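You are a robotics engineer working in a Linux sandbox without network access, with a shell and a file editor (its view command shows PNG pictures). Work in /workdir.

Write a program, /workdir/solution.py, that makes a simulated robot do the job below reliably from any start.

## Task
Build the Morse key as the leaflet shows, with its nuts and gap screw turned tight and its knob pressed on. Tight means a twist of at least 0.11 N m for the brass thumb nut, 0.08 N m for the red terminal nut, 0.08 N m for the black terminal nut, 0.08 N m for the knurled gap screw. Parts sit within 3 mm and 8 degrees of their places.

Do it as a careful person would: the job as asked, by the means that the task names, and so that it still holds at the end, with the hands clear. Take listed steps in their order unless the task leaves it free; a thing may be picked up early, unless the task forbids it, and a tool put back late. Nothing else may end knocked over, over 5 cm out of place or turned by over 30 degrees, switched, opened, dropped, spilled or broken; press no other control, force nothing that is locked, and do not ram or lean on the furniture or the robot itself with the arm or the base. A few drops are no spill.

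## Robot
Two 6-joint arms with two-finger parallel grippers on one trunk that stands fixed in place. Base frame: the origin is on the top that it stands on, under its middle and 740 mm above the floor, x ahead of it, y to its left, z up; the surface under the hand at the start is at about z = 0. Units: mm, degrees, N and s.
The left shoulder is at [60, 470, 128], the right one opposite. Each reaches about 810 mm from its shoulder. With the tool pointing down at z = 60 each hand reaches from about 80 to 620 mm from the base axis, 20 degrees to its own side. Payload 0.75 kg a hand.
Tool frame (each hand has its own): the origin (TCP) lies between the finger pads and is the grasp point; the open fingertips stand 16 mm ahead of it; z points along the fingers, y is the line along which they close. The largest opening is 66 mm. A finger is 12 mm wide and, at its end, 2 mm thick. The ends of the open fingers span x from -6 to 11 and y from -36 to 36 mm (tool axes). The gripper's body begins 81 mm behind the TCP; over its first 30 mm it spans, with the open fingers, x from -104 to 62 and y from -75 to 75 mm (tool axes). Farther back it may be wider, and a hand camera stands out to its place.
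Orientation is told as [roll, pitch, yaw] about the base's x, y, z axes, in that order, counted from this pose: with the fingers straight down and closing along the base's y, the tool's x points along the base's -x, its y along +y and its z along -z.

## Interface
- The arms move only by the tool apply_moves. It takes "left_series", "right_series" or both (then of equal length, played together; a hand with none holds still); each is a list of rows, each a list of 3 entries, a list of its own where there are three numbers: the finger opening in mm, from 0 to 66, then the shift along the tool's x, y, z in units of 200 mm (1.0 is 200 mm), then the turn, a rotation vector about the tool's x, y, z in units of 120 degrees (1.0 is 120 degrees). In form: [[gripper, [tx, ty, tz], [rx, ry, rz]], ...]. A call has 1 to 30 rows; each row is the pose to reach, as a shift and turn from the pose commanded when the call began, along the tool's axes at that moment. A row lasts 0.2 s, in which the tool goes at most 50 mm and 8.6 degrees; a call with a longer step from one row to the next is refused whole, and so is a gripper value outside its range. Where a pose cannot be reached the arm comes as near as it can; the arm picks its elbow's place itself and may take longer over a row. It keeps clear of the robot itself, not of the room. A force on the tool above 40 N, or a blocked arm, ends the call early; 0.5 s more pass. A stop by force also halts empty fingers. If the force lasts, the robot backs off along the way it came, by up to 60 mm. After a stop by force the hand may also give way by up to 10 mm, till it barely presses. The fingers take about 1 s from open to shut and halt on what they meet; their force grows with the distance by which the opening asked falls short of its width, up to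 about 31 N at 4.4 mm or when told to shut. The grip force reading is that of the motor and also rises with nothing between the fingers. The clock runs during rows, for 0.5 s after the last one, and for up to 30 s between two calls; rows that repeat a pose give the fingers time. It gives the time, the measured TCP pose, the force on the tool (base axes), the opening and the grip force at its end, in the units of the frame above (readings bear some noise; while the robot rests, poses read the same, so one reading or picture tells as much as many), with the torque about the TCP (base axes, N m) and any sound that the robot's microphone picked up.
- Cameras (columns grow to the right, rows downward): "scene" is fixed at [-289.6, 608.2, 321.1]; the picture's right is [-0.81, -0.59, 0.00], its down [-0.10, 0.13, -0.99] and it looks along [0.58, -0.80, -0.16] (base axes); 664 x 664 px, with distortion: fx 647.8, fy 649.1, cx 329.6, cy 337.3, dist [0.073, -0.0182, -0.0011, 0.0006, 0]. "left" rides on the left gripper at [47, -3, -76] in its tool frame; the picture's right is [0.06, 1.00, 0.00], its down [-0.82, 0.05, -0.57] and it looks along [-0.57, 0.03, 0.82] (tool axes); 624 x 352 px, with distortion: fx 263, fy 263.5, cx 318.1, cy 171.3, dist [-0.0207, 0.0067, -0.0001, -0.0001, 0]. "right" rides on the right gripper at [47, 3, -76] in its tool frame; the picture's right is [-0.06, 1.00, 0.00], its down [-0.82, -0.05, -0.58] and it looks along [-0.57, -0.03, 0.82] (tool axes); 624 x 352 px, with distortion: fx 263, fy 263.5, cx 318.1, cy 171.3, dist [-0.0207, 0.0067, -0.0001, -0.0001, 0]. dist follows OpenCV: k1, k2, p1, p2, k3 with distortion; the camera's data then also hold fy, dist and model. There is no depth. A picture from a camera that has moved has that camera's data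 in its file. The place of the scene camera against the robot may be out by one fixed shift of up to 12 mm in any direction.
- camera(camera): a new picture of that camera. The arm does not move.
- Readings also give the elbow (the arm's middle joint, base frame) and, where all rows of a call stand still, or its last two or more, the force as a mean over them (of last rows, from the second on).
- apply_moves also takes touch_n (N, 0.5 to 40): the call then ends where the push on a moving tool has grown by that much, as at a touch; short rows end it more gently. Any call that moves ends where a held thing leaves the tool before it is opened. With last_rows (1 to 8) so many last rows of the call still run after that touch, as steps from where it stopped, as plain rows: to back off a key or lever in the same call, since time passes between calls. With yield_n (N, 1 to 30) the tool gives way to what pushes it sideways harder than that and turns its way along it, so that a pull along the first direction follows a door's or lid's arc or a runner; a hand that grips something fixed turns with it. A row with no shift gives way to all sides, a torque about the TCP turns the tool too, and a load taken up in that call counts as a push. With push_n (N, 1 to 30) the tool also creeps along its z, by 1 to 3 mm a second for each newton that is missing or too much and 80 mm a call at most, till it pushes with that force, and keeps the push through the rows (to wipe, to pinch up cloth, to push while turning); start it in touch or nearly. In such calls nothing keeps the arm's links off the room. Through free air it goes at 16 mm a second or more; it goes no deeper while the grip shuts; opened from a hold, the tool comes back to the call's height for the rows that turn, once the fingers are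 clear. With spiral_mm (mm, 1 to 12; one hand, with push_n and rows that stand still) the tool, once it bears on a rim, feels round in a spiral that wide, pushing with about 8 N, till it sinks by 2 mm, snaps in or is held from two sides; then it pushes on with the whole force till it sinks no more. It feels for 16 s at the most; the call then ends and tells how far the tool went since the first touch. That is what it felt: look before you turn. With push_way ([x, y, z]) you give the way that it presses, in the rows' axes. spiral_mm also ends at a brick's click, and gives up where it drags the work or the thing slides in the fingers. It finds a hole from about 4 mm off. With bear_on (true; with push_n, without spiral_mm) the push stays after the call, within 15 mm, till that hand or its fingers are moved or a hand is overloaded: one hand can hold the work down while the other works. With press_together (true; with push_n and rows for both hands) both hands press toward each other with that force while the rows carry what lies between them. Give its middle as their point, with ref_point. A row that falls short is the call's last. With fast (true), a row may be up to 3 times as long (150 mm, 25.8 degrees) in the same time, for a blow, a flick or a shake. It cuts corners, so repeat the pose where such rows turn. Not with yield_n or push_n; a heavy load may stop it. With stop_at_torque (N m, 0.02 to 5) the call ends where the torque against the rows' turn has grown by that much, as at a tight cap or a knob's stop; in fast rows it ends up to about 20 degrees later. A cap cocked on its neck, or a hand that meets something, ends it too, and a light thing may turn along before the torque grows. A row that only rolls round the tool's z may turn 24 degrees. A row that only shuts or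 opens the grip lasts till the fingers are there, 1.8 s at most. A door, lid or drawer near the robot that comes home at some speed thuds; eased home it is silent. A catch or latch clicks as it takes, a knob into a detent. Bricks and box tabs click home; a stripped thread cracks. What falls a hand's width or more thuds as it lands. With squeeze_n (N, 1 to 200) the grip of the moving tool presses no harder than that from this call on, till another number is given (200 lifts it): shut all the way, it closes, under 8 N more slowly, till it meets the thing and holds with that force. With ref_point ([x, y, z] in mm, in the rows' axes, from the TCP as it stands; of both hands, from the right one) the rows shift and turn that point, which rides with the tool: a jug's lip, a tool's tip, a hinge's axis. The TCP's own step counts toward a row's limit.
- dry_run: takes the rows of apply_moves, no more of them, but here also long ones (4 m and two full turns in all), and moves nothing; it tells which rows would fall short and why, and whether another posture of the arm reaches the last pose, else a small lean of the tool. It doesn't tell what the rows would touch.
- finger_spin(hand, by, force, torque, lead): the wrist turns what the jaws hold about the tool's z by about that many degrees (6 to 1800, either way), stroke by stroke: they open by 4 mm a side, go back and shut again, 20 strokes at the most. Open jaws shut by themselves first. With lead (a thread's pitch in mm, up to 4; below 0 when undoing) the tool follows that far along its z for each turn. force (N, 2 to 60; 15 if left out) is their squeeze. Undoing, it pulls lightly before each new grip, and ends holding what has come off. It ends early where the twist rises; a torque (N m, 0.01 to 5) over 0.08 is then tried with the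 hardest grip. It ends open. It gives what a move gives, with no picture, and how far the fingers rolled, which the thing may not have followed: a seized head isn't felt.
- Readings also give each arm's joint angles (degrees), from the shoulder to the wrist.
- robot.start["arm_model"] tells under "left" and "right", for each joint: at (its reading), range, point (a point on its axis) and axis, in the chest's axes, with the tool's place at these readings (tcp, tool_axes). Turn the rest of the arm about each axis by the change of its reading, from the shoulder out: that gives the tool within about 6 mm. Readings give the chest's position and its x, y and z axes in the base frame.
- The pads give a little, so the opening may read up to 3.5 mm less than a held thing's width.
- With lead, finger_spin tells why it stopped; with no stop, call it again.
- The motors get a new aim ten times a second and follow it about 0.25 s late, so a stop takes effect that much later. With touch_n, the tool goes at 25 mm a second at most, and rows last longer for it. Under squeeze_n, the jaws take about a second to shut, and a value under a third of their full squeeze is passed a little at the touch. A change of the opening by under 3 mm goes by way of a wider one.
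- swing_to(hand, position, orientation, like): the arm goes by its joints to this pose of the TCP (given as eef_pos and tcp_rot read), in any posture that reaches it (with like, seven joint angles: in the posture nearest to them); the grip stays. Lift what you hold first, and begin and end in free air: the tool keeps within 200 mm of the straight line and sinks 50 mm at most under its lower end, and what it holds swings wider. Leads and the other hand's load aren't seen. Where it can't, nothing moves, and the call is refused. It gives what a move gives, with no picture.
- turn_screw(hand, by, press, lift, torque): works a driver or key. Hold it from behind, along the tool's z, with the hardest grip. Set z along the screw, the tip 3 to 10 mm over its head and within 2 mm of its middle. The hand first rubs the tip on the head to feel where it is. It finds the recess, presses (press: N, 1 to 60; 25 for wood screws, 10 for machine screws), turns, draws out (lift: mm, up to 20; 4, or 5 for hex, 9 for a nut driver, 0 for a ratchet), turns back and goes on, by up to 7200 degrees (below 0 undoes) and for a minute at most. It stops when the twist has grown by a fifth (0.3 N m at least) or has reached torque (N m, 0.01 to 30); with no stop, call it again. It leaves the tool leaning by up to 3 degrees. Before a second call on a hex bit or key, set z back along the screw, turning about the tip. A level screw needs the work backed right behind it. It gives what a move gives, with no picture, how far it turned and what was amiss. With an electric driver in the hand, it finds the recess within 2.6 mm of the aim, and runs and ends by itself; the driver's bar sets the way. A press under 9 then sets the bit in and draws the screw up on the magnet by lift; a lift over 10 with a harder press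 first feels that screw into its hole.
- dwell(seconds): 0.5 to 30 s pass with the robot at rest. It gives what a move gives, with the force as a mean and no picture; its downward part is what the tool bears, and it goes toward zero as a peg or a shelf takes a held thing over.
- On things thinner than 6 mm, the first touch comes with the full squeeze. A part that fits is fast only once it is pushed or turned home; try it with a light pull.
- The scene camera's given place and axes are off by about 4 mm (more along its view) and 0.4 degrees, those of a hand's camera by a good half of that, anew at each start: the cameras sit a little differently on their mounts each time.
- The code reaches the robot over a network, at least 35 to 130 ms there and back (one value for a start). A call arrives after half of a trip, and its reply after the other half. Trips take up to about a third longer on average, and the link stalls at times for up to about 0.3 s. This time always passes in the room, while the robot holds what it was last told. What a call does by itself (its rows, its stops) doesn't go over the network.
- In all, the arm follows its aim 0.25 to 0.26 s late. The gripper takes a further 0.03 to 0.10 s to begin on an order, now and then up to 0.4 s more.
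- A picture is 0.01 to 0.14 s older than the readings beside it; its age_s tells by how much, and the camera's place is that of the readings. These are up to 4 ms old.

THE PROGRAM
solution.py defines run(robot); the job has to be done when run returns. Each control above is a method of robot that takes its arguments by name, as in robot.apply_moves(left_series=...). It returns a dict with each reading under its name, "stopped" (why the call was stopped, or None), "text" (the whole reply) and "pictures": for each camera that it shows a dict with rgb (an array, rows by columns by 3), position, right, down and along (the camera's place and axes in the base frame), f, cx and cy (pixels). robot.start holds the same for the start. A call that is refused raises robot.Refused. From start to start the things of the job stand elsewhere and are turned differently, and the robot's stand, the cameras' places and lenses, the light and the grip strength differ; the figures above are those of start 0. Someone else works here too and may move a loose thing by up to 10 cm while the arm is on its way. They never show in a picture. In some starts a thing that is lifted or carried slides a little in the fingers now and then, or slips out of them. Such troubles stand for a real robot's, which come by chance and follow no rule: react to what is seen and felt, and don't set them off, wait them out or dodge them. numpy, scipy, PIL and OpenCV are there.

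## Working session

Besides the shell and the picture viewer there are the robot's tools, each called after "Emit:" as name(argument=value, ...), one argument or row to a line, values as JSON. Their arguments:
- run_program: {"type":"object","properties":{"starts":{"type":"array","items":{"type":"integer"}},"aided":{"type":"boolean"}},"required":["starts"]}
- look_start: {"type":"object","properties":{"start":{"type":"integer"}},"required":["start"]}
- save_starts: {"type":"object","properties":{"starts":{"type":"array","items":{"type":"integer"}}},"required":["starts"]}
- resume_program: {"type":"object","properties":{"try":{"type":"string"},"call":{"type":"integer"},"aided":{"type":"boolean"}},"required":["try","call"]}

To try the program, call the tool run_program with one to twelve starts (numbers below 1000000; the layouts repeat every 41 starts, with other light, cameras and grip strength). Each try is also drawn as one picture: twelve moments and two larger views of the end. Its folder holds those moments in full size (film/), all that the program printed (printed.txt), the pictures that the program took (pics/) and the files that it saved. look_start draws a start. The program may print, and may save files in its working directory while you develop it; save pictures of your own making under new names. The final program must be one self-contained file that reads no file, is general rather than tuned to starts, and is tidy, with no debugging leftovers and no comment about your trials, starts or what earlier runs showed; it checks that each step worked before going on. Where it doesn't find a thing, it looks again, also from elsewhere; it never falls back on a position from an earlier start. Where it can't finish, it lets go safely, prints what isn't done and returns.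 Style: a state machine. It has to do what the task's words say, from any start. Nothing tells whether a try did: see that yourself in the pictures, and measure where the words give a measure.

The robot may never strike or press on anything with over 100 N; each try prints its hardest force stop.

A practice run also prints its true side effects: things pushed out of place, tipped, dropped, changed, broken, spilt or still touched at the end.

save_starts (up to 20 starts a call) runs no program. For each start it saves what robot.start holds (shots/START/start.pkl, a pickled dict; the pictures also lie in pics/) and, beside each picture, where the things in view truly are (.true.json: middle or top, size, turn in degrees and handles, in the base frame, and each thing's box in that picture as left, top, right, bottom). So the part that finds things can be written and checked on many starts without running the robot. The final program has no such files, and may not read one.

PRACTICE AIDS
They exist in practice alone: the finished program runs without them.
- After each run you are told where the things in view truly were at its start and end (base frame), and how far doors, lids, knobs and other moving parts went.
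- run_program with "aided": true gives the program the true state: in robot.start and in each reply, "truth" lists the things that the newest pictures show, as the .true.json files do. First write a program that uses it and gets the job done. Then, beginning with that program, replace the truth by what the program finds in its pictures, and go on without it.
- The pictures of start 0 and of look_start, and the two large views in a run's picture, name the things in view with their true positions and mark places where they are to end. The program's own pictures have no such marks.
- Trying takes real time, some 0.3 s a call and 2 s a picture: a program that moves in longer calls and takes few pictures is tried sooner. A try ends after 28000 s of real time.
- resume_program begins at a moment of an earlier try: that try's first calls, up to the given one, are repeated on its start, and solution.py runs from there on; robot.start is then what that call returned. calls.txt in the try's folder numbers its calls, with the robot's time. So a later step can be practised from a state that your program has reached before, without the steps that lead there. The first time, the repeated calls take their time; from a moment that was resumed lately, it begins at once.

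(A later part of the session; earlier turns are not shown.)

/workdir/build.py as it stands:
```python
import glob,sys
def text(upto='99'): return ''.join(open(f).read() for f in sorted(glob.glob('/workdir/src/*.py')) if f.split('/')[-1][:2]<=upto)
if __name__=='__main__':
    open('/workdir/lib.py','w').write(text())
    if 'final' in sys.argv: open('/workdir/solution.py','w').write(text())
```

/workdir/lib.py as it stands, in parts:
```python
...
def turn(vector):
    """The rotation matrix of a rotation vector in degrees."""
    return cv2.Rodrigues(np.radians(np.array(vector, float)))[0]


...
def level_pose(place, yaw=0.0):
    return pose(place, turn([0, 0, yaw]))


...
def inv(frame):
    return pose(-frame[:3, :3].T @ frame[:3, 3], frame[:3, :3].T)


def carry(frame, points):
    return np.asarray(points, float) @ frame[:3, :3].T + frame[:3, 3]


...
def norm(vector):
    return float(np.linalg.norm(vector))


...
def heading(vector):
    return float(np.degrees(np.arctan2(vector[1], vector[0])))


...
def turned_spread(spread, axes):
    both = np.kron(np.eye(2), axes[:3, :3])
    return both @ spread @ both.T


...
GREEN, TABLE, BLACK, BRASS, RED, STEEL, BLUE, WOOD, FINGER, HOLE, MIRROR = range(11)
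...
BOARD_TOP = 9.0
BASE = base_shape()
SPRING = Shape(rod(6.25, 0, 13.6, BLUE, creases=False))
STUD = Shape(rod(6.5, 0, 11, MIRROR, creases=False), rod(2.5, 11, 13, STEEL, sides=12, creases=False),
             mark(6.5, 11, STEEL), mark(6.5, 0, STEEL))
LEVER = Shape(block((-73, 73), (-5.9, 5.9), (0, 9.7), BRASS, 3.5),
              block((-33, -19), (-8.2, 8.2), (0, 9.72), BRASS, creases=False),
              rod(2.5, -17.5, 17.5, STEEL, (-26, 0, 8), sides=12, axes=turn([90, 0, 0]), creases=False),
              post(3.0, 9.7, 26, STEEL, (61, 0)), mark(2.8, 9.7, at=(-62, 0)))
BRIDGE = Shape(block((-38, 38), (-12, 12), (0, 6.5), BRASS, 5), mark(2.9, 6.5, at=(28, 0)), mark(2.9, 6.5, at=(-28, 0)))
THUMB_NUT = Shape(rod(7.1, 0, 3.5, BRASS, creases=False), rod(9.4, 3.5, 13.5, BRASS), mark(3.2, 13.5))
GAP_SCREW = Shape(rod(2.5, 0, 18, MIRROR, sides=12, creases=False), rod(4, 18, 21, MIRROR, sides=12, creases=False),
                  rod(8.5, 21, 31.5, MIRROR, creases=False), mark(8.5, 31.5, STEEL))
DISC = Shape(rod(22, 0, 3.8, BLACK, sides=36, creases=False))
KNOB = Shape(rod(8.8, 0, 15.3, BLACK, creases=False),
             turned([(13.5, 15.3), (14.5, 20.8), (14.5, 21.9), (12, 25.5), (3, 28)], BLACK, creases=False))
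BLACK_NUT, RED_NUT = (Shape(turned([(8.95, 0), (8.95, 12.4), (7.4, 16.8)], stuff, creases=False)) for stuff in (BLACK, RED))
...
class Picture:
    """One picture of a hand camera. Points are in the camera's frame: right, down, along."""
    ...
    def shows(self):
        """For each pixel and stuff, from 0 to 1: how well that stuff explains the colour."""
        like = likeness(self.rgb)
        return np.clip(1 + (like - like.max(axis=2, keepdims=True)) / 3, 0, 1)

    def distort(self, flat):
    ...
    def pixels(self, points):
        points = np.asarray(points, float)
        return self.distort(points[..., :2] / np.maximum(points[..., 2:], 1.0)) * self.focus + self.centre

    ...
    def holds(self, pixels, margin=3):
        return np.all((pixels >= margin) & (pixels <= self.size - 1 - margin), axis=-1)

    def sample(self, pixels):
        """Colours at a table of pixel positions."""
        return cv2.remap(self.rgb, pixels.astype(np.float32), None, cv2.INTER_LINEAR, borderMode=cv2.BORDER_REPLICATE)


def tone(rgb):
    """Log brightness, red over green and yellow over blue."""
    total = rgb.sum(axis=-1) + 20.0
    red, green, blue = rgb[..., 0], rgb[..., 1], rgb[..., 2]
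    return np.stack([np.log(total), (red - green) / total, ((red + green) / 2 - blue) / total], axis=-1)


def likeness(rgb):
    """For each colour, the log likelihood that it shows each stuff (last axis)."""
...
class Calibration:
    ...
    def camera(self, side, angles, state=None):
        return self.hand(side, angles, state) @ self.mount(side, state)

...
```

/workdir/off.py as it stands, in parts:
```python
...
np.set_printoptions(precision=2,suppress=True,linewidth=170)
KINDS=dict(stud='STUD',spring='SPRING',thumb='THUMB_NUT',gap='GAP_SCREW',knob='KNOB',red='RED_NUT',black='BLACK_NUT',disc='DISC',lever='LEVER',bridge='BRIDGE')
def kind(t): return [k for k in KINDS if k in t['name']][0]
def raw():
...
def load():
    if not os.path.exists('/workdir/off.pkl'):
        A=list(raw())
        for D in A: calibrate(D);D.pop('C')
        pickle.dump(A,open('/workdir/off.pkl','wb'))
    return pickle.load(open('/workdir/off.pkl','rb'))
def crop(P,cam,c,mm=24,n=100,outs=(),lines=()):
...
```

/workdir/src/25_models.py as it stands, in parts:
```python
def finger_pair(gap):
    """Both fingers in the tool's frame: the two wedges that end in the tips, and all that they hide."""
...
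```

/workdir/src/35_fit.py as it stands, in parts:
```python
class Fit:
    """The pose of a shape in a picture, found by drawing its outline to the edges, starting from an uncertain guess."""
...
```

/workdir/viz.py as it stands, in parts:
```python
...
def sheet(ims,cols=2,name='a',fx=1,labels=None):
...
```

View /workdir/pics/a.png

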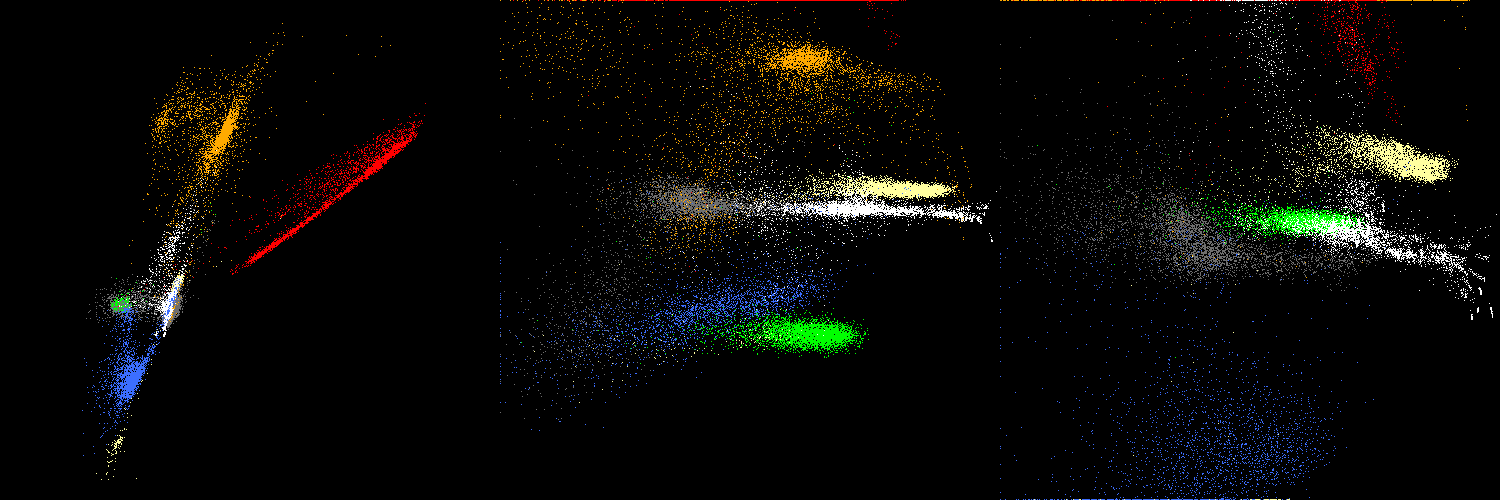

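```bash
cd /workdir; cat > t.py <<'E'
from off import *
S=pickle.load(open('pal.pkl','rb'));A=load();W=[];ims=[]
for D in A:
    for v in D['views']:
        P=Picture(v['shot'],v['bal']);ic=inv(v['cam'])
        if v['tag'] in('base','survey') or kind(v['tag'][1]) in('disc','lever','bridge'):
            for c in ((329,-215,22),(484,-30,15),(264,126,12)):
                p=carry(ic,c);u=P.pixels(p)
                if p[2]<270 and 25<u[1]<95 and 25<u[0]<600 and D['n'] in(0,13,37):
                    ims.append(crop(P,v['cam'],c,35,124))
                if c[0]==329 and p[2]<330 and 25<u[1]<95 and 25<u[0]<600:
                    r=int(13*263/p[2]);x,y=u.astype(int);c_=P.rgb[y-r:y+r,x-r:x+r].reshape(-1,3);t=tone(c_);W.append(c_[t[:,1]>.05])
S[WOOD]=np.vstack(W);viz.sheet(ims[:24],12)
def em(t,n):
    q=np.argsort(t[:,0]);mu=np.array([np.median(t[p],0) for p in np.array_split(q,n)]);sd=np.tile(1.5*np.median(np.abs(t-np.median(t,0)),0),(n,1));pi=np.ones(n)/n
    for _ in range(60):
        d=(((t[:,None]-mu)/sd)**2).sum(2);l=pi/sd.prod(1)*(1+d/8)**-5.5;r=l/(l.sum(1,keepdims=True)+.3);u=r*11/(8+d)
        pi=r.sum(0)/r.sum();mu=u.T@t/u.sum(0)[:,None];sd=np.sqrt(np.array([(u[:,[i]]*(t-mu[i])**2).sum(0)/r[:,i].sum() for i in range(n)]))
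    return pi,mu,sd
names='GREEN, TABLE, BLACK, BRASS, RED, STEEL, BLUE, WOOD, FINGER'.split(', ')
for k,n in ((GREEN,2),(TABLE,2),(BLACK,3),(BRASS,2),(RED,2),(STEEL,2),(BLUE,2),(WOOD,2),(FINGER,1)):
    t=tone(S[k])
    if k==STEEL: t=t[t[:,2]<.045]
    for p,m,s in zip(*em(t,n)): print(f'    ({names[k]}, {p:.2f}, ({m[0]:.2f}, {m[1]:.3f}, {m[2]:.3f}), ({s[0]:.2f}, {s[1]:.3f}, {s[2]:.3f})),')
E
python3 t.py
```

```text
    (GREEN, 0.34, (5.48, -0.082, 0.023), (0.18, 0.006, 0.003)),
    (GREEN, 0.66, (5.73, -0.085, 0.022), (0.10, 0.004, 0.002)),
    (TABLE, 0.47, (6.05, 0.019, 0.053), (0.18, 0.003, 0.004)),
    (TABLE, 0.53, (6.31, 0.017, 0.047), (0.09, 0.002, 0.003)),
    (BLACK, 0.19, (4.44, -0.055, 0.028), (0.25, 0.034, 0.014)),
    (BLACK, 0.39, (4.91, 0.012, 0.020), (0.13, 0.006, 0.007)),
    (BLACK, 0.41, (5.25, 0.005, 0.007), (0.31, 0.004, 0.004)),
    (BRASS, 0.54, (5.34, 0.076, 0.259), (0.56, 0.041, 0.042)),
    (BRASS, 0.46, (5.62, 0.109, 0.268), (0.12, 0.005, 0.007)),
    (RED, 0.65, (5.42, 0.379, 0.226), (0.25, 0.037, 0.021)),
    (RED, 0.35, (5.81, 0.214, 0.122), (0.23, 0.041, 0.024)),
    (STEEL, 0.75, (5.90, 0.004, 0.019), (0.17, 0.003, 0.006)),
    (STEEL, 0.25, (6.44, 0.001, 0.005), (0.15, 0.002, 0.007)),
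    (BLUE, 0.50, (4.79, -0.074, -0.067), (0.33, 0.022, 0.039)),
    (BLUE, 0.50, (5.32, -0.059, -0.078), (0.22, 0.009, 0.012)),
    (WOOD, 0.55, (5.51, 0.079, 0.162), (0.09, 0.006, 0.005)),
    (WOOD, 0.45, (5.50, 0.061, 0.144), (0.10, 0.006, 0.006)),
    (FINGER, 1.00, (4.72, 0.002, 0.031), (0.27, 0.012, 0.010)),
```

View /workdir/pics/a.png

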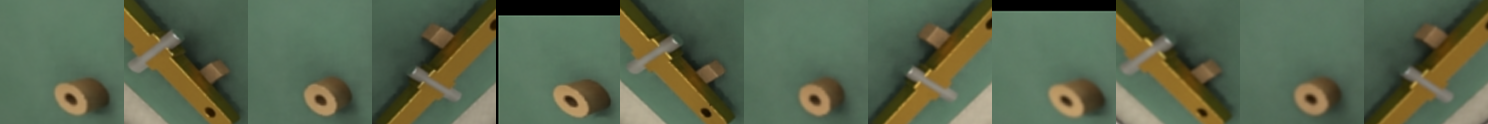

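```bash
cd /workdir; cat > src/28_palette.py <<'E'

# The colours of each stuff, once the board is balanced to BOARD_COLOUR: share, middle tone and spread of the tone.
BOARD_COLOUR = np.array([84.0, 110.0, 90.0])
PALETTE = [
    (GREEN, 0.8, (5.65, -0.084, 0.023), (0.22, 0.009, 0.006)),
    (GREEN, 0.2, (5.15, -0.080, 0.025), (0.25, 0.012, 0.008)),
    (TABLE, 0.7, (6.22, 0.018, 0.049), (0.20, 0.005, 0.006)),
    (TABLE, 0.3, (5.75, 0.020, 0.057), (0.25, 0.006, 0.008)),
    (BLACK, 0.25, (4.45, -0.045, 0.028), (0.28, 0.034, 0.016)),
    (BLACK, 0.45, (4.88, 0.010, 0.020), (0.20, 0.010, 0.010)),
    (BLACK, 0.3, (5.25, 0.005, 0.007), (0.30, 0.006, 0.006)),
    (BRASS, 0.6, (5.35, 0.076, 0.259), (0.60, 0.041, 0.042)),
    (BRASS, 0.4, (5.70, 0.107, 0.266), (0.30, 0.012, 0.018)),
    (RED, 0.65, (5.42, 0.379, 0.226), (0.35, 0.045, 0.028)),
    (RED, 0.35, (5.85, 0.214, 0.122), (0.30, 0.050, 0.030)),
    (STEEL, 0.7, (5.85, 0.004, 0.019), (0.27, 0.006, 0.008)),
    (STEEL, 0.3, (6.44, 0.001, 0.005), (0.20, 0.005, 0.009)),
    (BLUE, 0.5, (4.79, -0.074, -0.067), (0.35, 0.024, 0.036)),
    (BLUE, 0.5, (5.32, -0.059, -0.070), (0.28, 0.016, 0.022)),
    (WOOD, 1.0, (5.70, 0.072, 0.150), (0.35, 0.014, 0.018)),
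    (FINGER, 1.0, (4.72, 0.002, 0.031), (0.30, 0.014, 0.013)),
    (HOLE, 1.0, (4.5, 0.02, 0.1), (0.6, 0.1, 0.15)),
]
E
python3 - <<'E'
s=open('src/30_sight.py').read()
s=s.replace('''        like = likeness(self.rgb)
        return np.clip(1 + (like - like.max(axis=2, keepdims=True)) / 3, 0, 1)
''','''        like = np.exp(likeness(self.rgb))
        like[..., BLACK] += like[..., FINGER]
        like[..., FINGER] = like[..., BLACK]
        return like / (like[..., :FINGER].sum(axis=2, keepdims=True) + 0.3)
''').replace("how well that stuff explains the colour","the chance that it shows that stuff")
s=s.replace('''    def sample(self, pixels):''','''    def silhouette(self, bodies, grow=0):
        """The pixels that these (shape, pose) pairs cover."""
        mask = np.zeros(self.rgb.shape[:2], np.uint8)
        for shape, at in bodies:
            for solid in shape.solids:
                points = carry(at, solid.points)
                if points[:, 2].max() > 20:
                    cv2.fillConvexPoly(mask, cv2.convexHull(np.int32(16 * self.pixels(points).clip(-4000, 4000))), 1, shift=4)
        return cv2.dilate(mask, np.ones((2 * grow + 1, 2 * grow + 1))) > 0

    def sample(self, pixels):''')
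open('src/30_sight.py','w').write(s)
s=open('src/35_fit.py').read()
s+='''

class View:
    """A picture with the true pose of its camera and the fingers that stand in it. Poses are in the robot's frame."""

    def __init__(self, picture, camera, fingers):
        self.picture, self.camera, self.fingers = picture, camera, fingers

    def framed(self, bodies):
        return [(shape, inv(self.camera) @ at) for shape, at in bodies]

    def fit(self, shape, guess, spread, others=()):
        back = inv(self.camera)
        fit = Fit(self.picture, shape, back @ guess, turned_spread(spread, back), self.fingers + self.framed(others))
        fit.place, fit.doubt = self.camera @ fit.at, turned_spread(fit.spread, self.camera)
        return fit

    def pixels(self, points):
        return self.picture.pixels(carry(inv(self.camera), points))

    def sample(self, table, points):
        """The values that a table of the picture's size has where these points are seen; 0 outside."""
        return cv2.remap(np.float32(table), np.float32(self.pixels(points).clip(-9, 9999)), None, cv2.INTER_LINEAR)

    def cover(self, bodies, grow=0):
        return self.picture.silhouette(self.framed(bodies), grow)

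    @cached_property
    def clear(self):
        """The pixels that the gripper leaves free."""
        clear = ~self.picture.silhouette(self.fingers, 5)
        clear[int(0.85 * len(clear)):] = False
        return clear
'''
open('src/35_fit.py','w').write(s)
E
python3 build.py; rm off.pkl; cat >> off.py <<'E'
def view(v): return View(Picture(v['shot'],v['bal']),v['cam'],[(s,v['tool']) for s in finger_pair(v['gap'])])
COL=np.array([(0,160,0),(220,210,160),(40,40,40),(255,170,0),(255,0,0),(255,255,255),(60,110,255),(150,80,40)],float)
def classes(P): s=P.shows[...,:8];return np.uint8((s@COL+(1-s.sum(2,keepdims=True))*np.array([255,0,255])).clip(0,255))
E
cat > t.py <<'E'
from off import *
A=load();ims=[]
for n,i in((0,5),(13,9),(38,6),(18,7)):
    D=[D for D in A if D['n']==n][0];V=view(D['views'][i]);im=classes(V.picture);im[~V.clear]//=3;ims+=[np.uint8(V.picture.rgb.clip(0,255))[:280],im[:280]]
viz.sheet(ims,2,fx=1.1)
for D in A: print(D['n'],np.array([v['bq'][0] for v in D['views'] if v['tag']=='base']),end='')
E
python3 t.py
```

```text
0 [0.63 0.59 0.75 0.61 0.63 0.69]1 [0.6  0.63 0.76 0.57 0.55 0.64]3 [0.68 0.65 0.76 0.57 0.51 0.69]6 [0.58 0.61 0.69 0.62 0.6  0.71]13 [0.6  0.61 0.74 0.62 0.55 0.7 ]14 [0.63 0.6  0.77 0.58 0.56 0.65]18 [0.59 0.59 0.72 0.59 0.59 0.7 ]26 [0.62 0.6  0.76 0.62 0.61 0.75]36 [0.64 0.59 0.69 0.63 0.49 0.65]37 [0.53 0.53 0.66 0.54 0.5  0.62]38 [0.55 0.55 0.74 0.62 0.6  0.61]40 [0.61 0.6  0.74 0.66 0.55 0.67]
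```

View /workdir/pics/a.png

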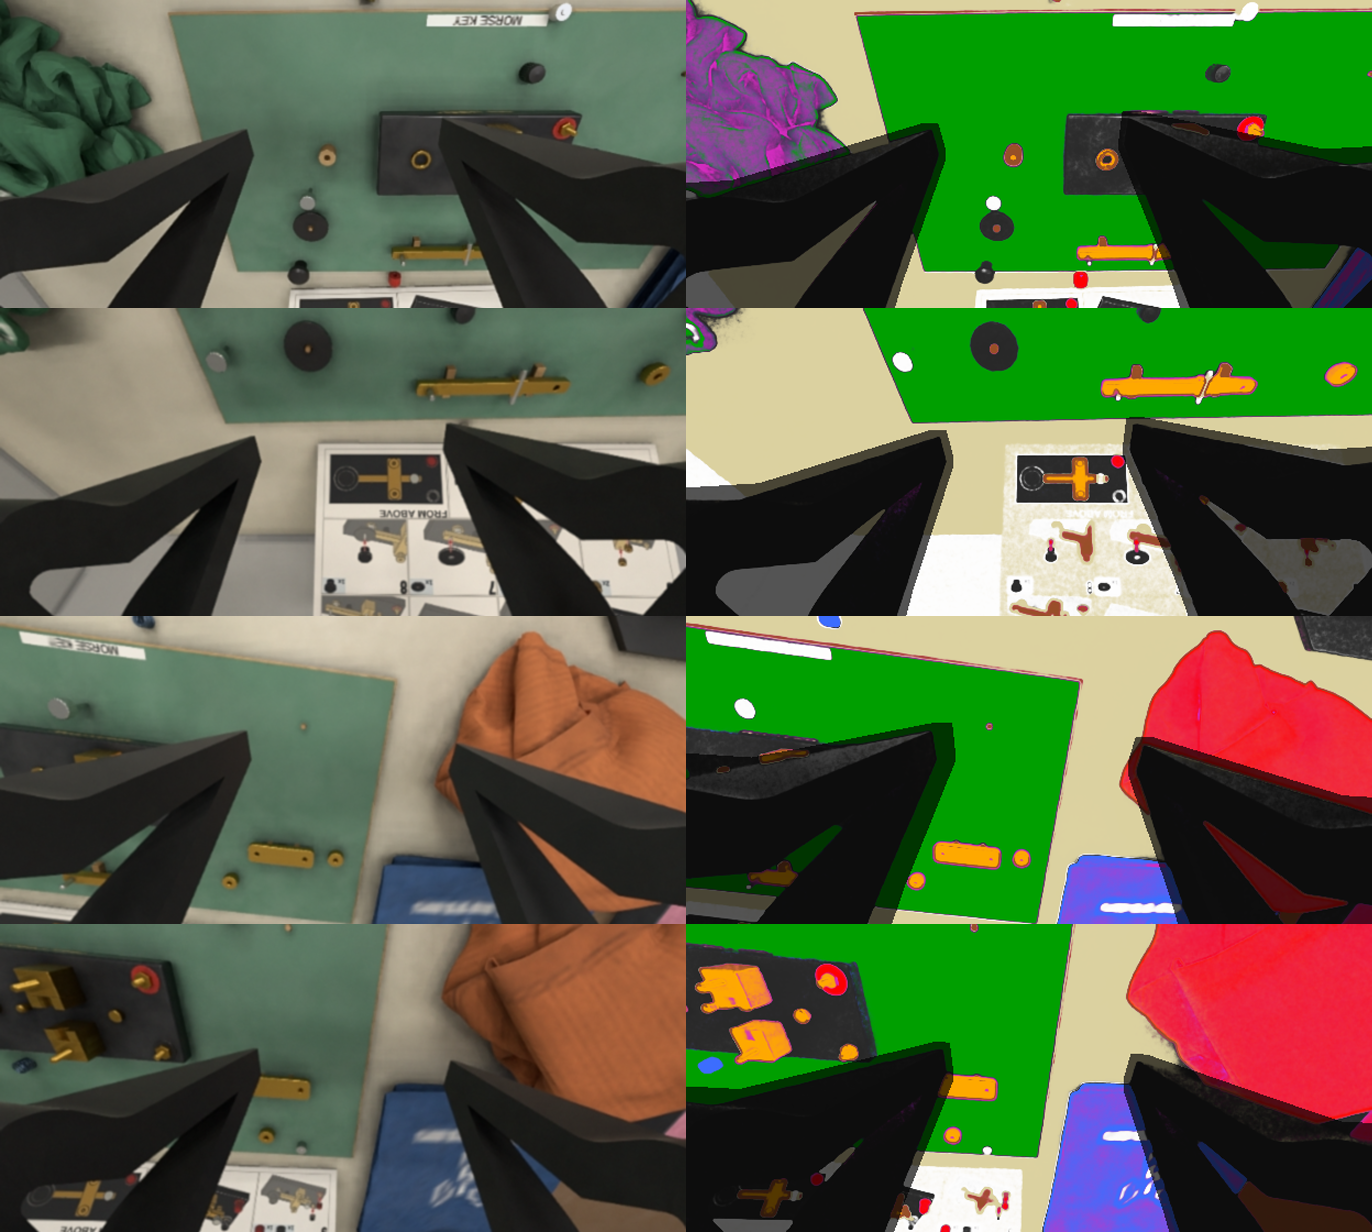

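```bash
cd /workdir; cat > src/27_kinds.py <<'E'


@dataclass(frozen=True, eq=False)
class Kind:
    """What is known of a sort of part. Its frame has z up from its underside, and x along it if it is long."""

    name: str
    shape: Shape
    stuff: int
    size: tuple         # length and width of the patch that it shows from above
    level: float        # height of that patch over the floor
    tilts: tuple        # the tilts at which it can rest
    grip: float         # height of the place to hold it
    width: float        # its width there
    bite: float         # how far the fingertips go past that place

    @property
    def round(self):
        return self.size[0] == self.size[1]


spring = Kind("coil spring", SPRING, BLUE, (12, 12), 9, (0, 90), 9.0, 12.5, 4.0)
stud = Kind("contact stud", STUD, STEEL, (13, 13), 11, (0, 90, 180), 8.5, 13.0, 3.0)
lever = Kind("lever", LEVER, BRASS, (146, 13), 15, (0,), 5.0, 11.8, 4.0)
bridge = Kind("bridge", BRIDGE, BRASS, (76, 24), 12, (0,), 3.5, 24.0, 3.0)
thumb_nut = Kind("brass thumb nut", THUMB_NUT, BRASS, (19, 19), 11, (0, 90, 180), 8.5, 18.8, 4.5)
gap_screw = Kind("gap screw", GAP_SCREW, STEEL, (17, 17), 30, (0, 90, 180), 26.3, 17.0, 4.5)
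disc = Kind("finger disc", DISC, BLACK, (44, 44), 10, (0,), 2.0, 44.0, 3.5)
knob = Kind("knob", KNOB, BLACK, (28, 28), 19, (0, 74, 175), 20.5, 28.5, 6.5)
black_nut = Kind("black terminal nut", BLACK_NUT, BLACK, (18, 18), 11, (0, 90, 180), 8.5, 17.9, 4.5)
red_nut = Kind("red terminal nut", RED_NUT, RED, (18, 18), 11, (0, 90, 180), 8.5, 17.9, 4.5)
plate = Kind("base", BASE, BLACK, (200, 92), 22, (0,), 0, 0, 0)
KINDS = (lever, bridge, disc, knob, thumb_nut, black_nut, red_nut, spring, gap_screw, stud)
E
cat > src/37_chart.py <<'E'


# ------------------------------------------------------------------ the table from above

def blob(size, yaw=0.0):
    """A round or oblong patch as a table of chart cells."""
    span = int(np.hypot(*size) / 2 / Chart.CELL) + 1
    along, across = np.tensordot(turn([0, 0, -yaw])[:2, :2], np.mgrid[-span:span + 1, -span:span + 1] * Chart.CELL, 1)
    outside = np.hypot(along, across) - size[0] / 2 if size[0] == size[1] else np.maximum(abs(along) - size[0] / 2, abs(across) - size[1] / 2)
    return np.float32(np.clip(0.5 - outside / Chart.CELL, 0, 1))


def total(table, size, yaw=0.0):
    return cv2.filter2D(table, -1, blob(size, yaw), borderType=cv2.BORDER_CONSTANT)


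class Chart:
    """The work area as seen from above: the height of its floor and of what stands on it."""

    CELL, CORNER, CELLS = 2.0, np.array([10.0, -540.0]), (340, 490)

    def __init__(self):
        self.places = np.float32(np.moveaxis(np.indices(self.CELLS), 0, -1) * self.CELL + self.CORNER)
        self.floor = np.zeros(self.CELLS, np.float32)

    def cells(self, points):
        cells = np.clip(np.round((np.asarray(points)[..., :2] - self.CORNER) / self.CELL), 0, np.array(self.CELLS) - 1).astype(int)
        return cells[..., 0], cells[..., 1]

    def blend(self, views, tables, level):
        """The mean of what the views' tables hold at this height over the floor, and where any of them sees."""
        points = np.dstack([self.places, self.floor + level])
        sums = 0
        for view, table in zip(views, tables):
            weight = (300 ** 2 / np.square(points - view.camera[:3, 3]).sum(axis=2)) ** 2
            sums = sums + weight[..., None] * view.sample(np.dstack([table, np.ones_like(view.clear)]) * view.clear[..., None], points)
        return np.float32(sums[..., :-1] / np.maximum(sums[..., -1:], 1e-6)), sums[..., -1] > 0.02

    def find_board(self, views):
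        green, _ = self.blend(views, [view.picture.shows[..., GREEN] for view in views], BOARD_TOP - self.floor)
        solid = cv2.morphologyEx(np.uint8(green[..., 0] > 0.5), cv2.MORPH_OPEN, np.ones((5, 5)))
        outlines = cv2.findContours(solid, cv2.RETR_EXTERNAL, cv2.CHAIN_APPROX_NONE)[0]
        middle, size, angle = cv2.minAreaRect(max(outlines, key=cv2.contourArea))
        corners = np.int32(16 * cv2.boxPoints((middle, (size[0] + 0.6, size[1] + 0.6), angle)))
        self.floor = cv2.fillConvexPoly(np.zeros_like(self.floor), corners, BOARD_TOP, shift=4)

    def scores(self, views, kind):
        """For each cell, how much it looks like the middle of such a part, and the yaw at which it does so."""
        own = [BLACK, BRASS, RED] if kind is plate else [kind.stuff]
        tables = [np.dstack([view.picture.shows[..., own].sum(axis=2), view.picture.shows[..., [GREEN, TABLE]].sum(axis=2)]) for view in views]
        shown, seen = self.blend(views, tables, kind.level)
        layers = np.float32(np.dstack([shown, np.ones(self.CELLS)]) * seen[..., None])
        yaws, scores = np.arange(0, 1 if kind.round else 180, 6), []
        for yaw in yaws:
            inner, close, rim, far = (total(layers, np.add(kind.size, more), yaw) for more in (-2, 3, 11, 32))
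            rim, far = rim - close, far - rim
            score = inner[..., 0] / np.maximum(inner[..., 2], 0.7 * inner[..., 2].max()) - rim[..., 0] / (rim[..., 2] + 1)
            scores.append(score * np.clip(2.5 * far[..., 1] / (far[..., 2] + 1) - 0.25, 0, 1))
        return np.max(scores, axis=0), yaws[np.argmax(scores, axis=0)]

    def find(self, views, kind, count=4):
        """The likeliest places of such a part, as (score, level pose on the floor)."""
        scores, yaws = self.scores(views, kind)
        found = []
        for _ in range(count):
            cell = np.unravel_index(scores.argmax(), self.CELLS)
            found.append((float(scores[cell]), level_pose([*self.places[cell], self.floor[cell]], yaws[cell])))
            scores[np.linalg.norm(self.places - self.places[cell], axis=2) < kind.size[0] / 2 + 8] = -1
        return found
E
sed -i 's/^KINDS=dict/KN=dict/; s/for k in KINDS if k in/for k in KN if k in/' off.py; sed -i 's/KINDS/KN/g' pal.py
cat >> off.py <<'E'
KO=dict(stud=stud,spring=spring,thumb=thumb_nut,gap=gap_screw,knob=knob,red=red_nut,black=black_nut,disc=disc,lever=lever,bridge=bridge)
E
python3 build.py; cat > t.py <<'E'
from off import *
import time
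A=load();ims=[]
for D in A:
    t0=time.time();V=[view(v) for v in D['views'] if v['tag']=='survey'];ch=Chart();ch.find_board(V);i,j=np.nonzero(ch.floor);out=f"{D['n']} board {ch.places[i.min(),j.min()]} {ch.places[i.max(),j.max()]}"
    s,p=ch.find(V,plate,1)[0];out+=f' base {s:.2f} {p[:2,3]} {heading(p[:3,0]):.0f} '
    for n,K in KO.items():
        T=[t for t in D['things'] if kind(t)==n];F=ch.find(V,K);o=''
        for s,p in F:
            d=min([norm(p[:2,3]-t['centre'][:2]) for t in T]+[999]);other=[kind(t) for t in D['things'] if norm(p[:2,3]-t['centre'][:2])<15]
            if d<12: o+=f'[{s:.2f} {d:.0f}]'
            elif s>.25: o+=f'{s:.2f}{other[0] if other else p[:2,3].astype(int)} '
        out+=f'| {n} {o}'
    print(out.replace('0.','.'),round(time.time()-t0,1))
    if D['n'] in(13,18,0):
        m,seen=ch.blend(V,[v.picture.shows[...,:8] for v in V],8);ims.append(np.uint8((m@COL).clip(0,255)*seen[...,None]))
viz.sheet(ims,3)
E
python3 t.py
```

```text
0 board [ 216. -35.] [53. 222.] base .77 [ 122. -454.] 90 | stud .66gap [.65 1].60[ 222 -116] .56[222 -22] | spring [.71 1].36[424 256] .33[414 266] .29[680 256] | thumb .58[ 486 -128] .58[486 -22] .54[486  -2] [.54 0]| gap [.96 1].48stud .48[222 -36] .47[ 222 -118] | knob [.64 11].47[ 382 -148] .46[ 102 -372] .44[ 314 -148] | red [.64 3].33[ 534 -130] .32[316  26] .26[168 338] | black [.72 1].48[ 452 -252] .48knob .47disc | disc [.90 2].62knob .43[ 100 -386] .43[140 430] | lever [.71 0].28[ 484 -146] .27[424 102] | bridge [.85 1].65[486 -98] .59[486 -28]  9.1
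1 board [ 218. -35.] [53. 222.] base .75 [ 116. -46.] 84 | stud [.92 1].61[224 -22] .58[222 -94] .58[224 -62] | spring [.73 2].39[414 266] .28[426 254] .27[680 254] | thumb [.84 2][.77 1].64[ 486 -128] .57[486  -2] | gap [.77 1].55[222 -80] .50[224   0] .50[224 -36] | knob .62black [.56 1].47[ 382 -148] .43[ 314 -150] | red [.77 1].29[316  28] | black [.75 4].49disc .48[ 444 -254] .45[ 390 -152] | disc [.90 1].43[ 380 -140] .42[140 428] .41[ 324 -144] | lever [.71 0].29[488  18] .28[ 484 -146] .28[424 152] | bridge [.87 2].67[486 -98] .60[486 -30] .39[490  16]  9.2
3 board [ 218. -35.] [53. 222.] base .78 [348. -62.] 90 | stud [.89 1].65[222 -22] .65[ 222 -116] .63[ 222 -100] | spring [.74 1].37[414 268] .26[412 296] .26[410 312] | thumb [.78 1].64[ 486 -128] .62[486 -22] .56[486  -2] | gap [.98 1].74knob .60[ 222 -118] .55[222 -34] | knob [.58 0].48black .47[ 382 -148] .45[106 374] | red [.82 1].31[314  26] .26[170 338] | black [.85 1].55knob .50[ 448 -254] .50disc | disc [.91 1].45[ 380 -140] .41[ 324 -142] .40[142 428] | lever [.75 0].30[ 484 -146] .28[410 138] .27[484  18] | bridge [.89 1].67[486 -98] .59[486 -28]  9.9
6 board [ 218. -352.] [53. 222.] base .78 [348. -6.] 90 | stud [.91 0].69gap .67knob .63[222 -22] | spring [.72 4].38[414 266] .30[428 254] .29[682 256] | thumb [.83 0][.81 1].59[ 486 -128] .57lever | gap [.98 1].58knob .56[ 222 -116] .48[222 -36] | knob [.65 3].65black .46[ 382 -148] .42[ 316 -148] | red [.73 3].29[314  28] .28[168 334] | black [.72 3].57knob .47[ 448 -254] .47disc | disc [.91 2].43[ 380 -140] .43[140 426] .40[ 96 382] | lever [.71 0].28[424 102] .27[ 484 -146] .25[484  18] | bridge [.89 1].67[486 -98] .61[486 -28]  10.5
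13 board [ 218. -35.] [53. 222.] base .84 [ 118. -458.] 90 | stud .65knob .63[222 -22] .61[ 458 -330] .60[ 222 -100] | spring [.73 1].34[412 268] .29[426 254] | thumb [.88 0][.82 0].62[ 486 -128] .62[486 -22] | gap [.96 1].50[ 222 -118] .50knob .48[222 -36] | knob [.73 1].47[ 382 -148] .46black .44[ 314 -148] | red [.74 3].28[314  26] .25[168 336] | black [.79 2].57knob .49disc .49[ 444 -254] | disc [.91 2].44[ 380 -140] .44[140 428] .41[ 324 -142] | lever [.73 0].32[426 142] .29[ 484 -146] .29[480  32] | bridge [.89 1].67[486 -98] .60[486 -28] .34[426 172]  9.7
14 board [ 218. -352.] [53. 222.] base .75 [348. -6.] 90 | stud [.94 1].66[ 222 -114] .65[222 -22] .59[222 -76] | spring [.65 4].35[414 268] .29[426 256] .25[682 256] | thumb [.78 1][.62 0].57[ 486 -128] .55[486 -22] | gap [.97 1].54[ 220 -118] .53stud .47[222 -36] | knob [.68 3].47[ 382 -148] .44[ 314 -148] .43black | red [.85 1].30[314  26] .25[168 334] | black [.81 1].49[ 446 -254] .48disc .46[ 390 -152] | disc [.91 2].44[140 428] .44[ 380 -140] .42knob | lever [.69 0].29[408 156] .27[ 484 -146] | bridge [.87 2].67lever .60[486 -28] .41[ 486 -124]  10.4
18 board [ 218. -35.] [53. 222.] base .77 [348. -62.] 90 | stud [.88 1].77[ 222 -116] .65gap .62[222 -22] | spring [.69 2].38[414 266] .29[426 256] .26[410 292] | thumb [.84 1][.82 2].64[ 486 -128] .58[486  -2] | gap [.97 1].55[ 220 -118] .52stud .50[ 222 -100] | knob .62knob .53black .46[ 382 -148] .44[ 314 -148] | red [.87 1].26[314  24] .26[168 340] | black [.87 1].48disc .48[ 448 -254] .47[ 390 -152] | disc [.92 2].61knob .42[ 382 -140] .42[ 324 -142] | lever [.72 0].28[ 484 -146] .27[424 152] | bridge [.88 1].68[486 -98] .60[486 -30]  10.5
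26 board [ 218. -35.] [53. 222.] base .78 [348. -62.] 90 | stud [.89 1].68[222 -24] .61[ 222 -102] .61[222 -46] | spring [.70 1].34[412 268] .29[424 256] .26[682 256] | thumb [.78 1].63[486 -22] .62[ 486 -128] .55[486   0] | gap [.95 1].52[222 -36] .48[ 220 -118] .48[222 -80] | knob [.83 3].52black .46[ 382 -148] .43[ 314 -148] | red [.81 1].30[314  28] .26[168 336] | black [.67 9][.58 8].52knob .48[ 448 -254] | disc [.92 2].44[ 380 -140] .43[ 96 384] .43[140 430] | lever [.71 0].28bridge .28[ 484 -146] .26[484  18] | bridge [.89 1].67[486 -98] .59[486 -28]  11.0
36 board [ 218. -352.] [53. 222.] base .78 [348. -62.] 90 | stud [.91 0].71[222 -22] .65[ 222 -102] .63[222 -60] | spring .34[424 256] .31[414 268] .30[682 256] | thumb [.83 1][.82 1].63[ 486 -128] .57[486 -22] | gap [.92 4].60stud .57spring .56[222 -36] | knob [.69 2].47[ 382 -148] .44black .43[ 108 -376] | red [.90 1].34[314  26] .28[166 334] | black [.84 3].50[ 104 -374] .49[ 444 -254] .49disc | disc [.90 2].44knob .44[ 380 -140] .41[ 324 -142] | lever [.72 0].29[ 484 -146] .27bridge | bridge [.90 2].68[486 -98] .59[486 -28] .25[418 170]  10.8
37 board [ 218. -35.] [53. 222.] base .72 [346. -62.] 90 | stud [.91 1].66[222 -22] .66spring .66[222 -74] | spring .37[414 268] .32[426 256] .29[682 256] | thumb [.87 1][.83 1].63[ 486 -128] .54[486  -2] | gap [.85 0].62spring .54stud .53[ 220 -118] | knob [.68 0].47[ 382 -148] .42[ 314 -150] .40[ 428 -236] | red [.90 1].32[314  26] .25[168 336] | black [.65 3].51knob .49[ 446 -254] .49[ 456 -230] | disc [.91 2].44knob .43[ 380 -140] .42[140 428] | lever [.69 0].28[ 484 -146] .28[424 100] | bridge [.89 1].68[486 -98] .59[486 -28]  10.3
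38 board [ 218. -35.] [53. 224.] base .83 [ 118. -458.] 90 | stud [.88 3].67[222 -22] .63[222 -94] .60gap | spring [.74 3].32[414 268] .26[682 256] | thumb [.84 1][.78 1].62[486 -22] .59[ 486 -128] | gap [.96 1].73stud .57[ 222 -118] .48[222 -72] | knob [.78 2].62black .47[ 382 -148] .43[ 314 -148] | red [.69 4].30[316  28] | black [.68 1].52knob .49[ 446 -254] .49disc | disc [.91 2].45[ 380 -140] .42[  98 -386] .41[ 324 -142] | lever [.74 0].32bridge .28[ 484 -146] .28[476  18] | bridge [.87 1].66[486 -98] .58[486 -28] .39[416 172]  10.4
40 board [ 216. -352.] [532. 224.] base .77 [348. -62.] 90 | stud [.91 2].69[222 -22] .61gap .61[ 222 -102] | spring [.79 1].33[412 268] .32[426 254] .29[682 256] | thumb [.81 2][.80 1].61[ 486 -128] .57[486  -2] | gap [.96 0].58stud .55[222 -34] .51[ 220 -118] | knob [.87 1].47[ 382 -148] .43[ 314 -148] .42[ 428 -236] | red [.82 0].31[314  28] | black [.85 1].55knob .49[ 446 -254] .49disc | disc [.91 2].46knob .44[ 380 -140] .44[138 428] | lever [.72 0].28[ 484 -146] .27bridge .25[484  18] | bridge [.89 1].67[486 -98] .60[486 -28]  10.6
```

View /workdir/pics/a.png

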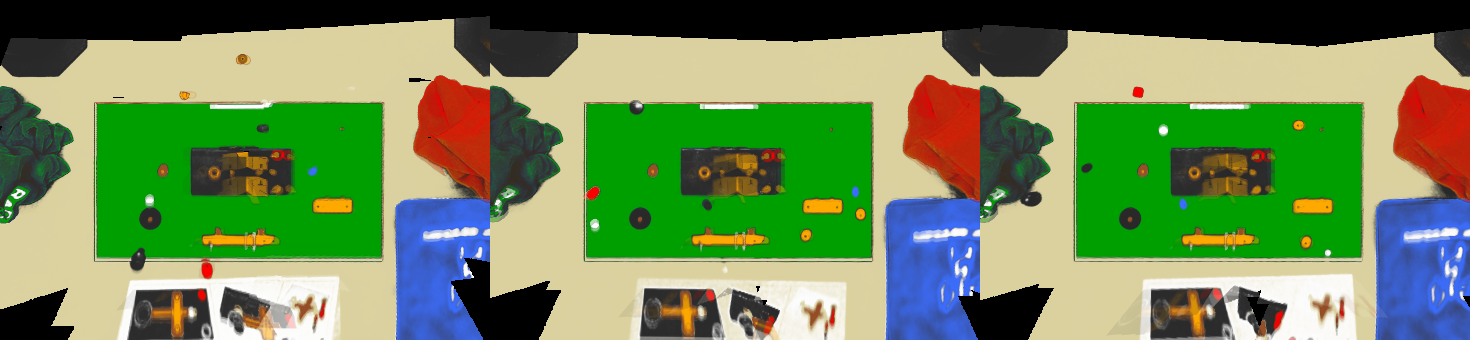

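```bash
cd /workdir; cat > t.py <<'E'
from off import *
A=load()
for D in A:
  for t in D['things']:
    if kind(t)=='spring' and t['centre'][2]<10 or kind(t)=='stud' and t['tilt']==90:
      o=[]
      for v in D['views']:
        V=view(v);u=V.pixels(np.array(t['centre'],float)+[0,0,2]);x,y=np.round(u).astype(int)
        if V.picture.holds(u,8) and V.clear[y,x]:
            d=norm(v['cam'][:3,3]-t['centre']);r=max(1,int(4*263/d));c=tone(V.picture.rgb[y-r:y+r+1,x-r:x+r+1].reshape(-1,3));bg=np.median(tone(V.picture.rgb[max(0,y-5*r):y+5*r+1,max(0,x-5*r):x+5*r+1].reshape(-1,3)),0)
            o.append((d,*np.median(c,0),*c.std(0),*bg))
      print(D['n'],t['name']);np.set_printoptions(precision=3);print(np.array(sorted(o))[[0,len(o)//2,-2,-1]])
E
python3 t.py
```

```text
13 contact stud
[[112.451   5.935   0.012   0.036   0.07    0.002   0.005   5.64    0.019   0.055]
 [321.225   6.04    0.015   0.035   0.145   0.001   0.005   6.05    0.019   0.053]
 [445.477   6.242   0.006   0.024   0.204   0.002   0.006   5.973   0.016   0.054]
 [468.156   6.1     0.014   0.036   0.109   0.002   0.005   6.006   0.016   0.048]]
36 coil spring
[[119.969   4.644  -0.011  -0.015   0.311   0.029   0.054   5.578   0.025   0.057]
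 [310.936   5.582   0.005   0.021   0.122   0.007   0.015   6.191   0.019   0.045]
 [310.936   5.582   0.005   0.021   0.122   0.007   0.015   6.191   0.019   0.045]
 [313.902   5.663   0.006   0.022   0.098   0.007   0.012   6.249   0.019   0.046]]
37 coil spring
[[121.938   4.91   -0.021  -0.04    0.332   0.026   0.054   5.859   0.022   0.056]
 [303.676   5.631   0.01    0.023   0.135   0.007   0.011   6.247   0.016   0.043]
 [369.134   5.696  -0.015  -0.018   0.16    0.006   0.01    6.14    0.019   0.044]
 [498.721   5.644  -0.02   -0.035   0.091   0.013   0.024   6.007   0.016   0.038]]
38 coil spring
[[122.768   4.757  -0.038  -0.056   0.442   0.032   0.057   5.996   0.015   0.048]
 [267.149   5.235  -0.053  -0.079   0.27    0.01    0.012   5.999   0.007   0.029]
 [354.582   5.015  -0.042  -0.054   0.306   0.01    0.017   5.965   0.005   0.021]
 [355.689   5.416  -0.046  -0.055   0.297   0.022   0.039   6.18    0.015   0.046]]
```

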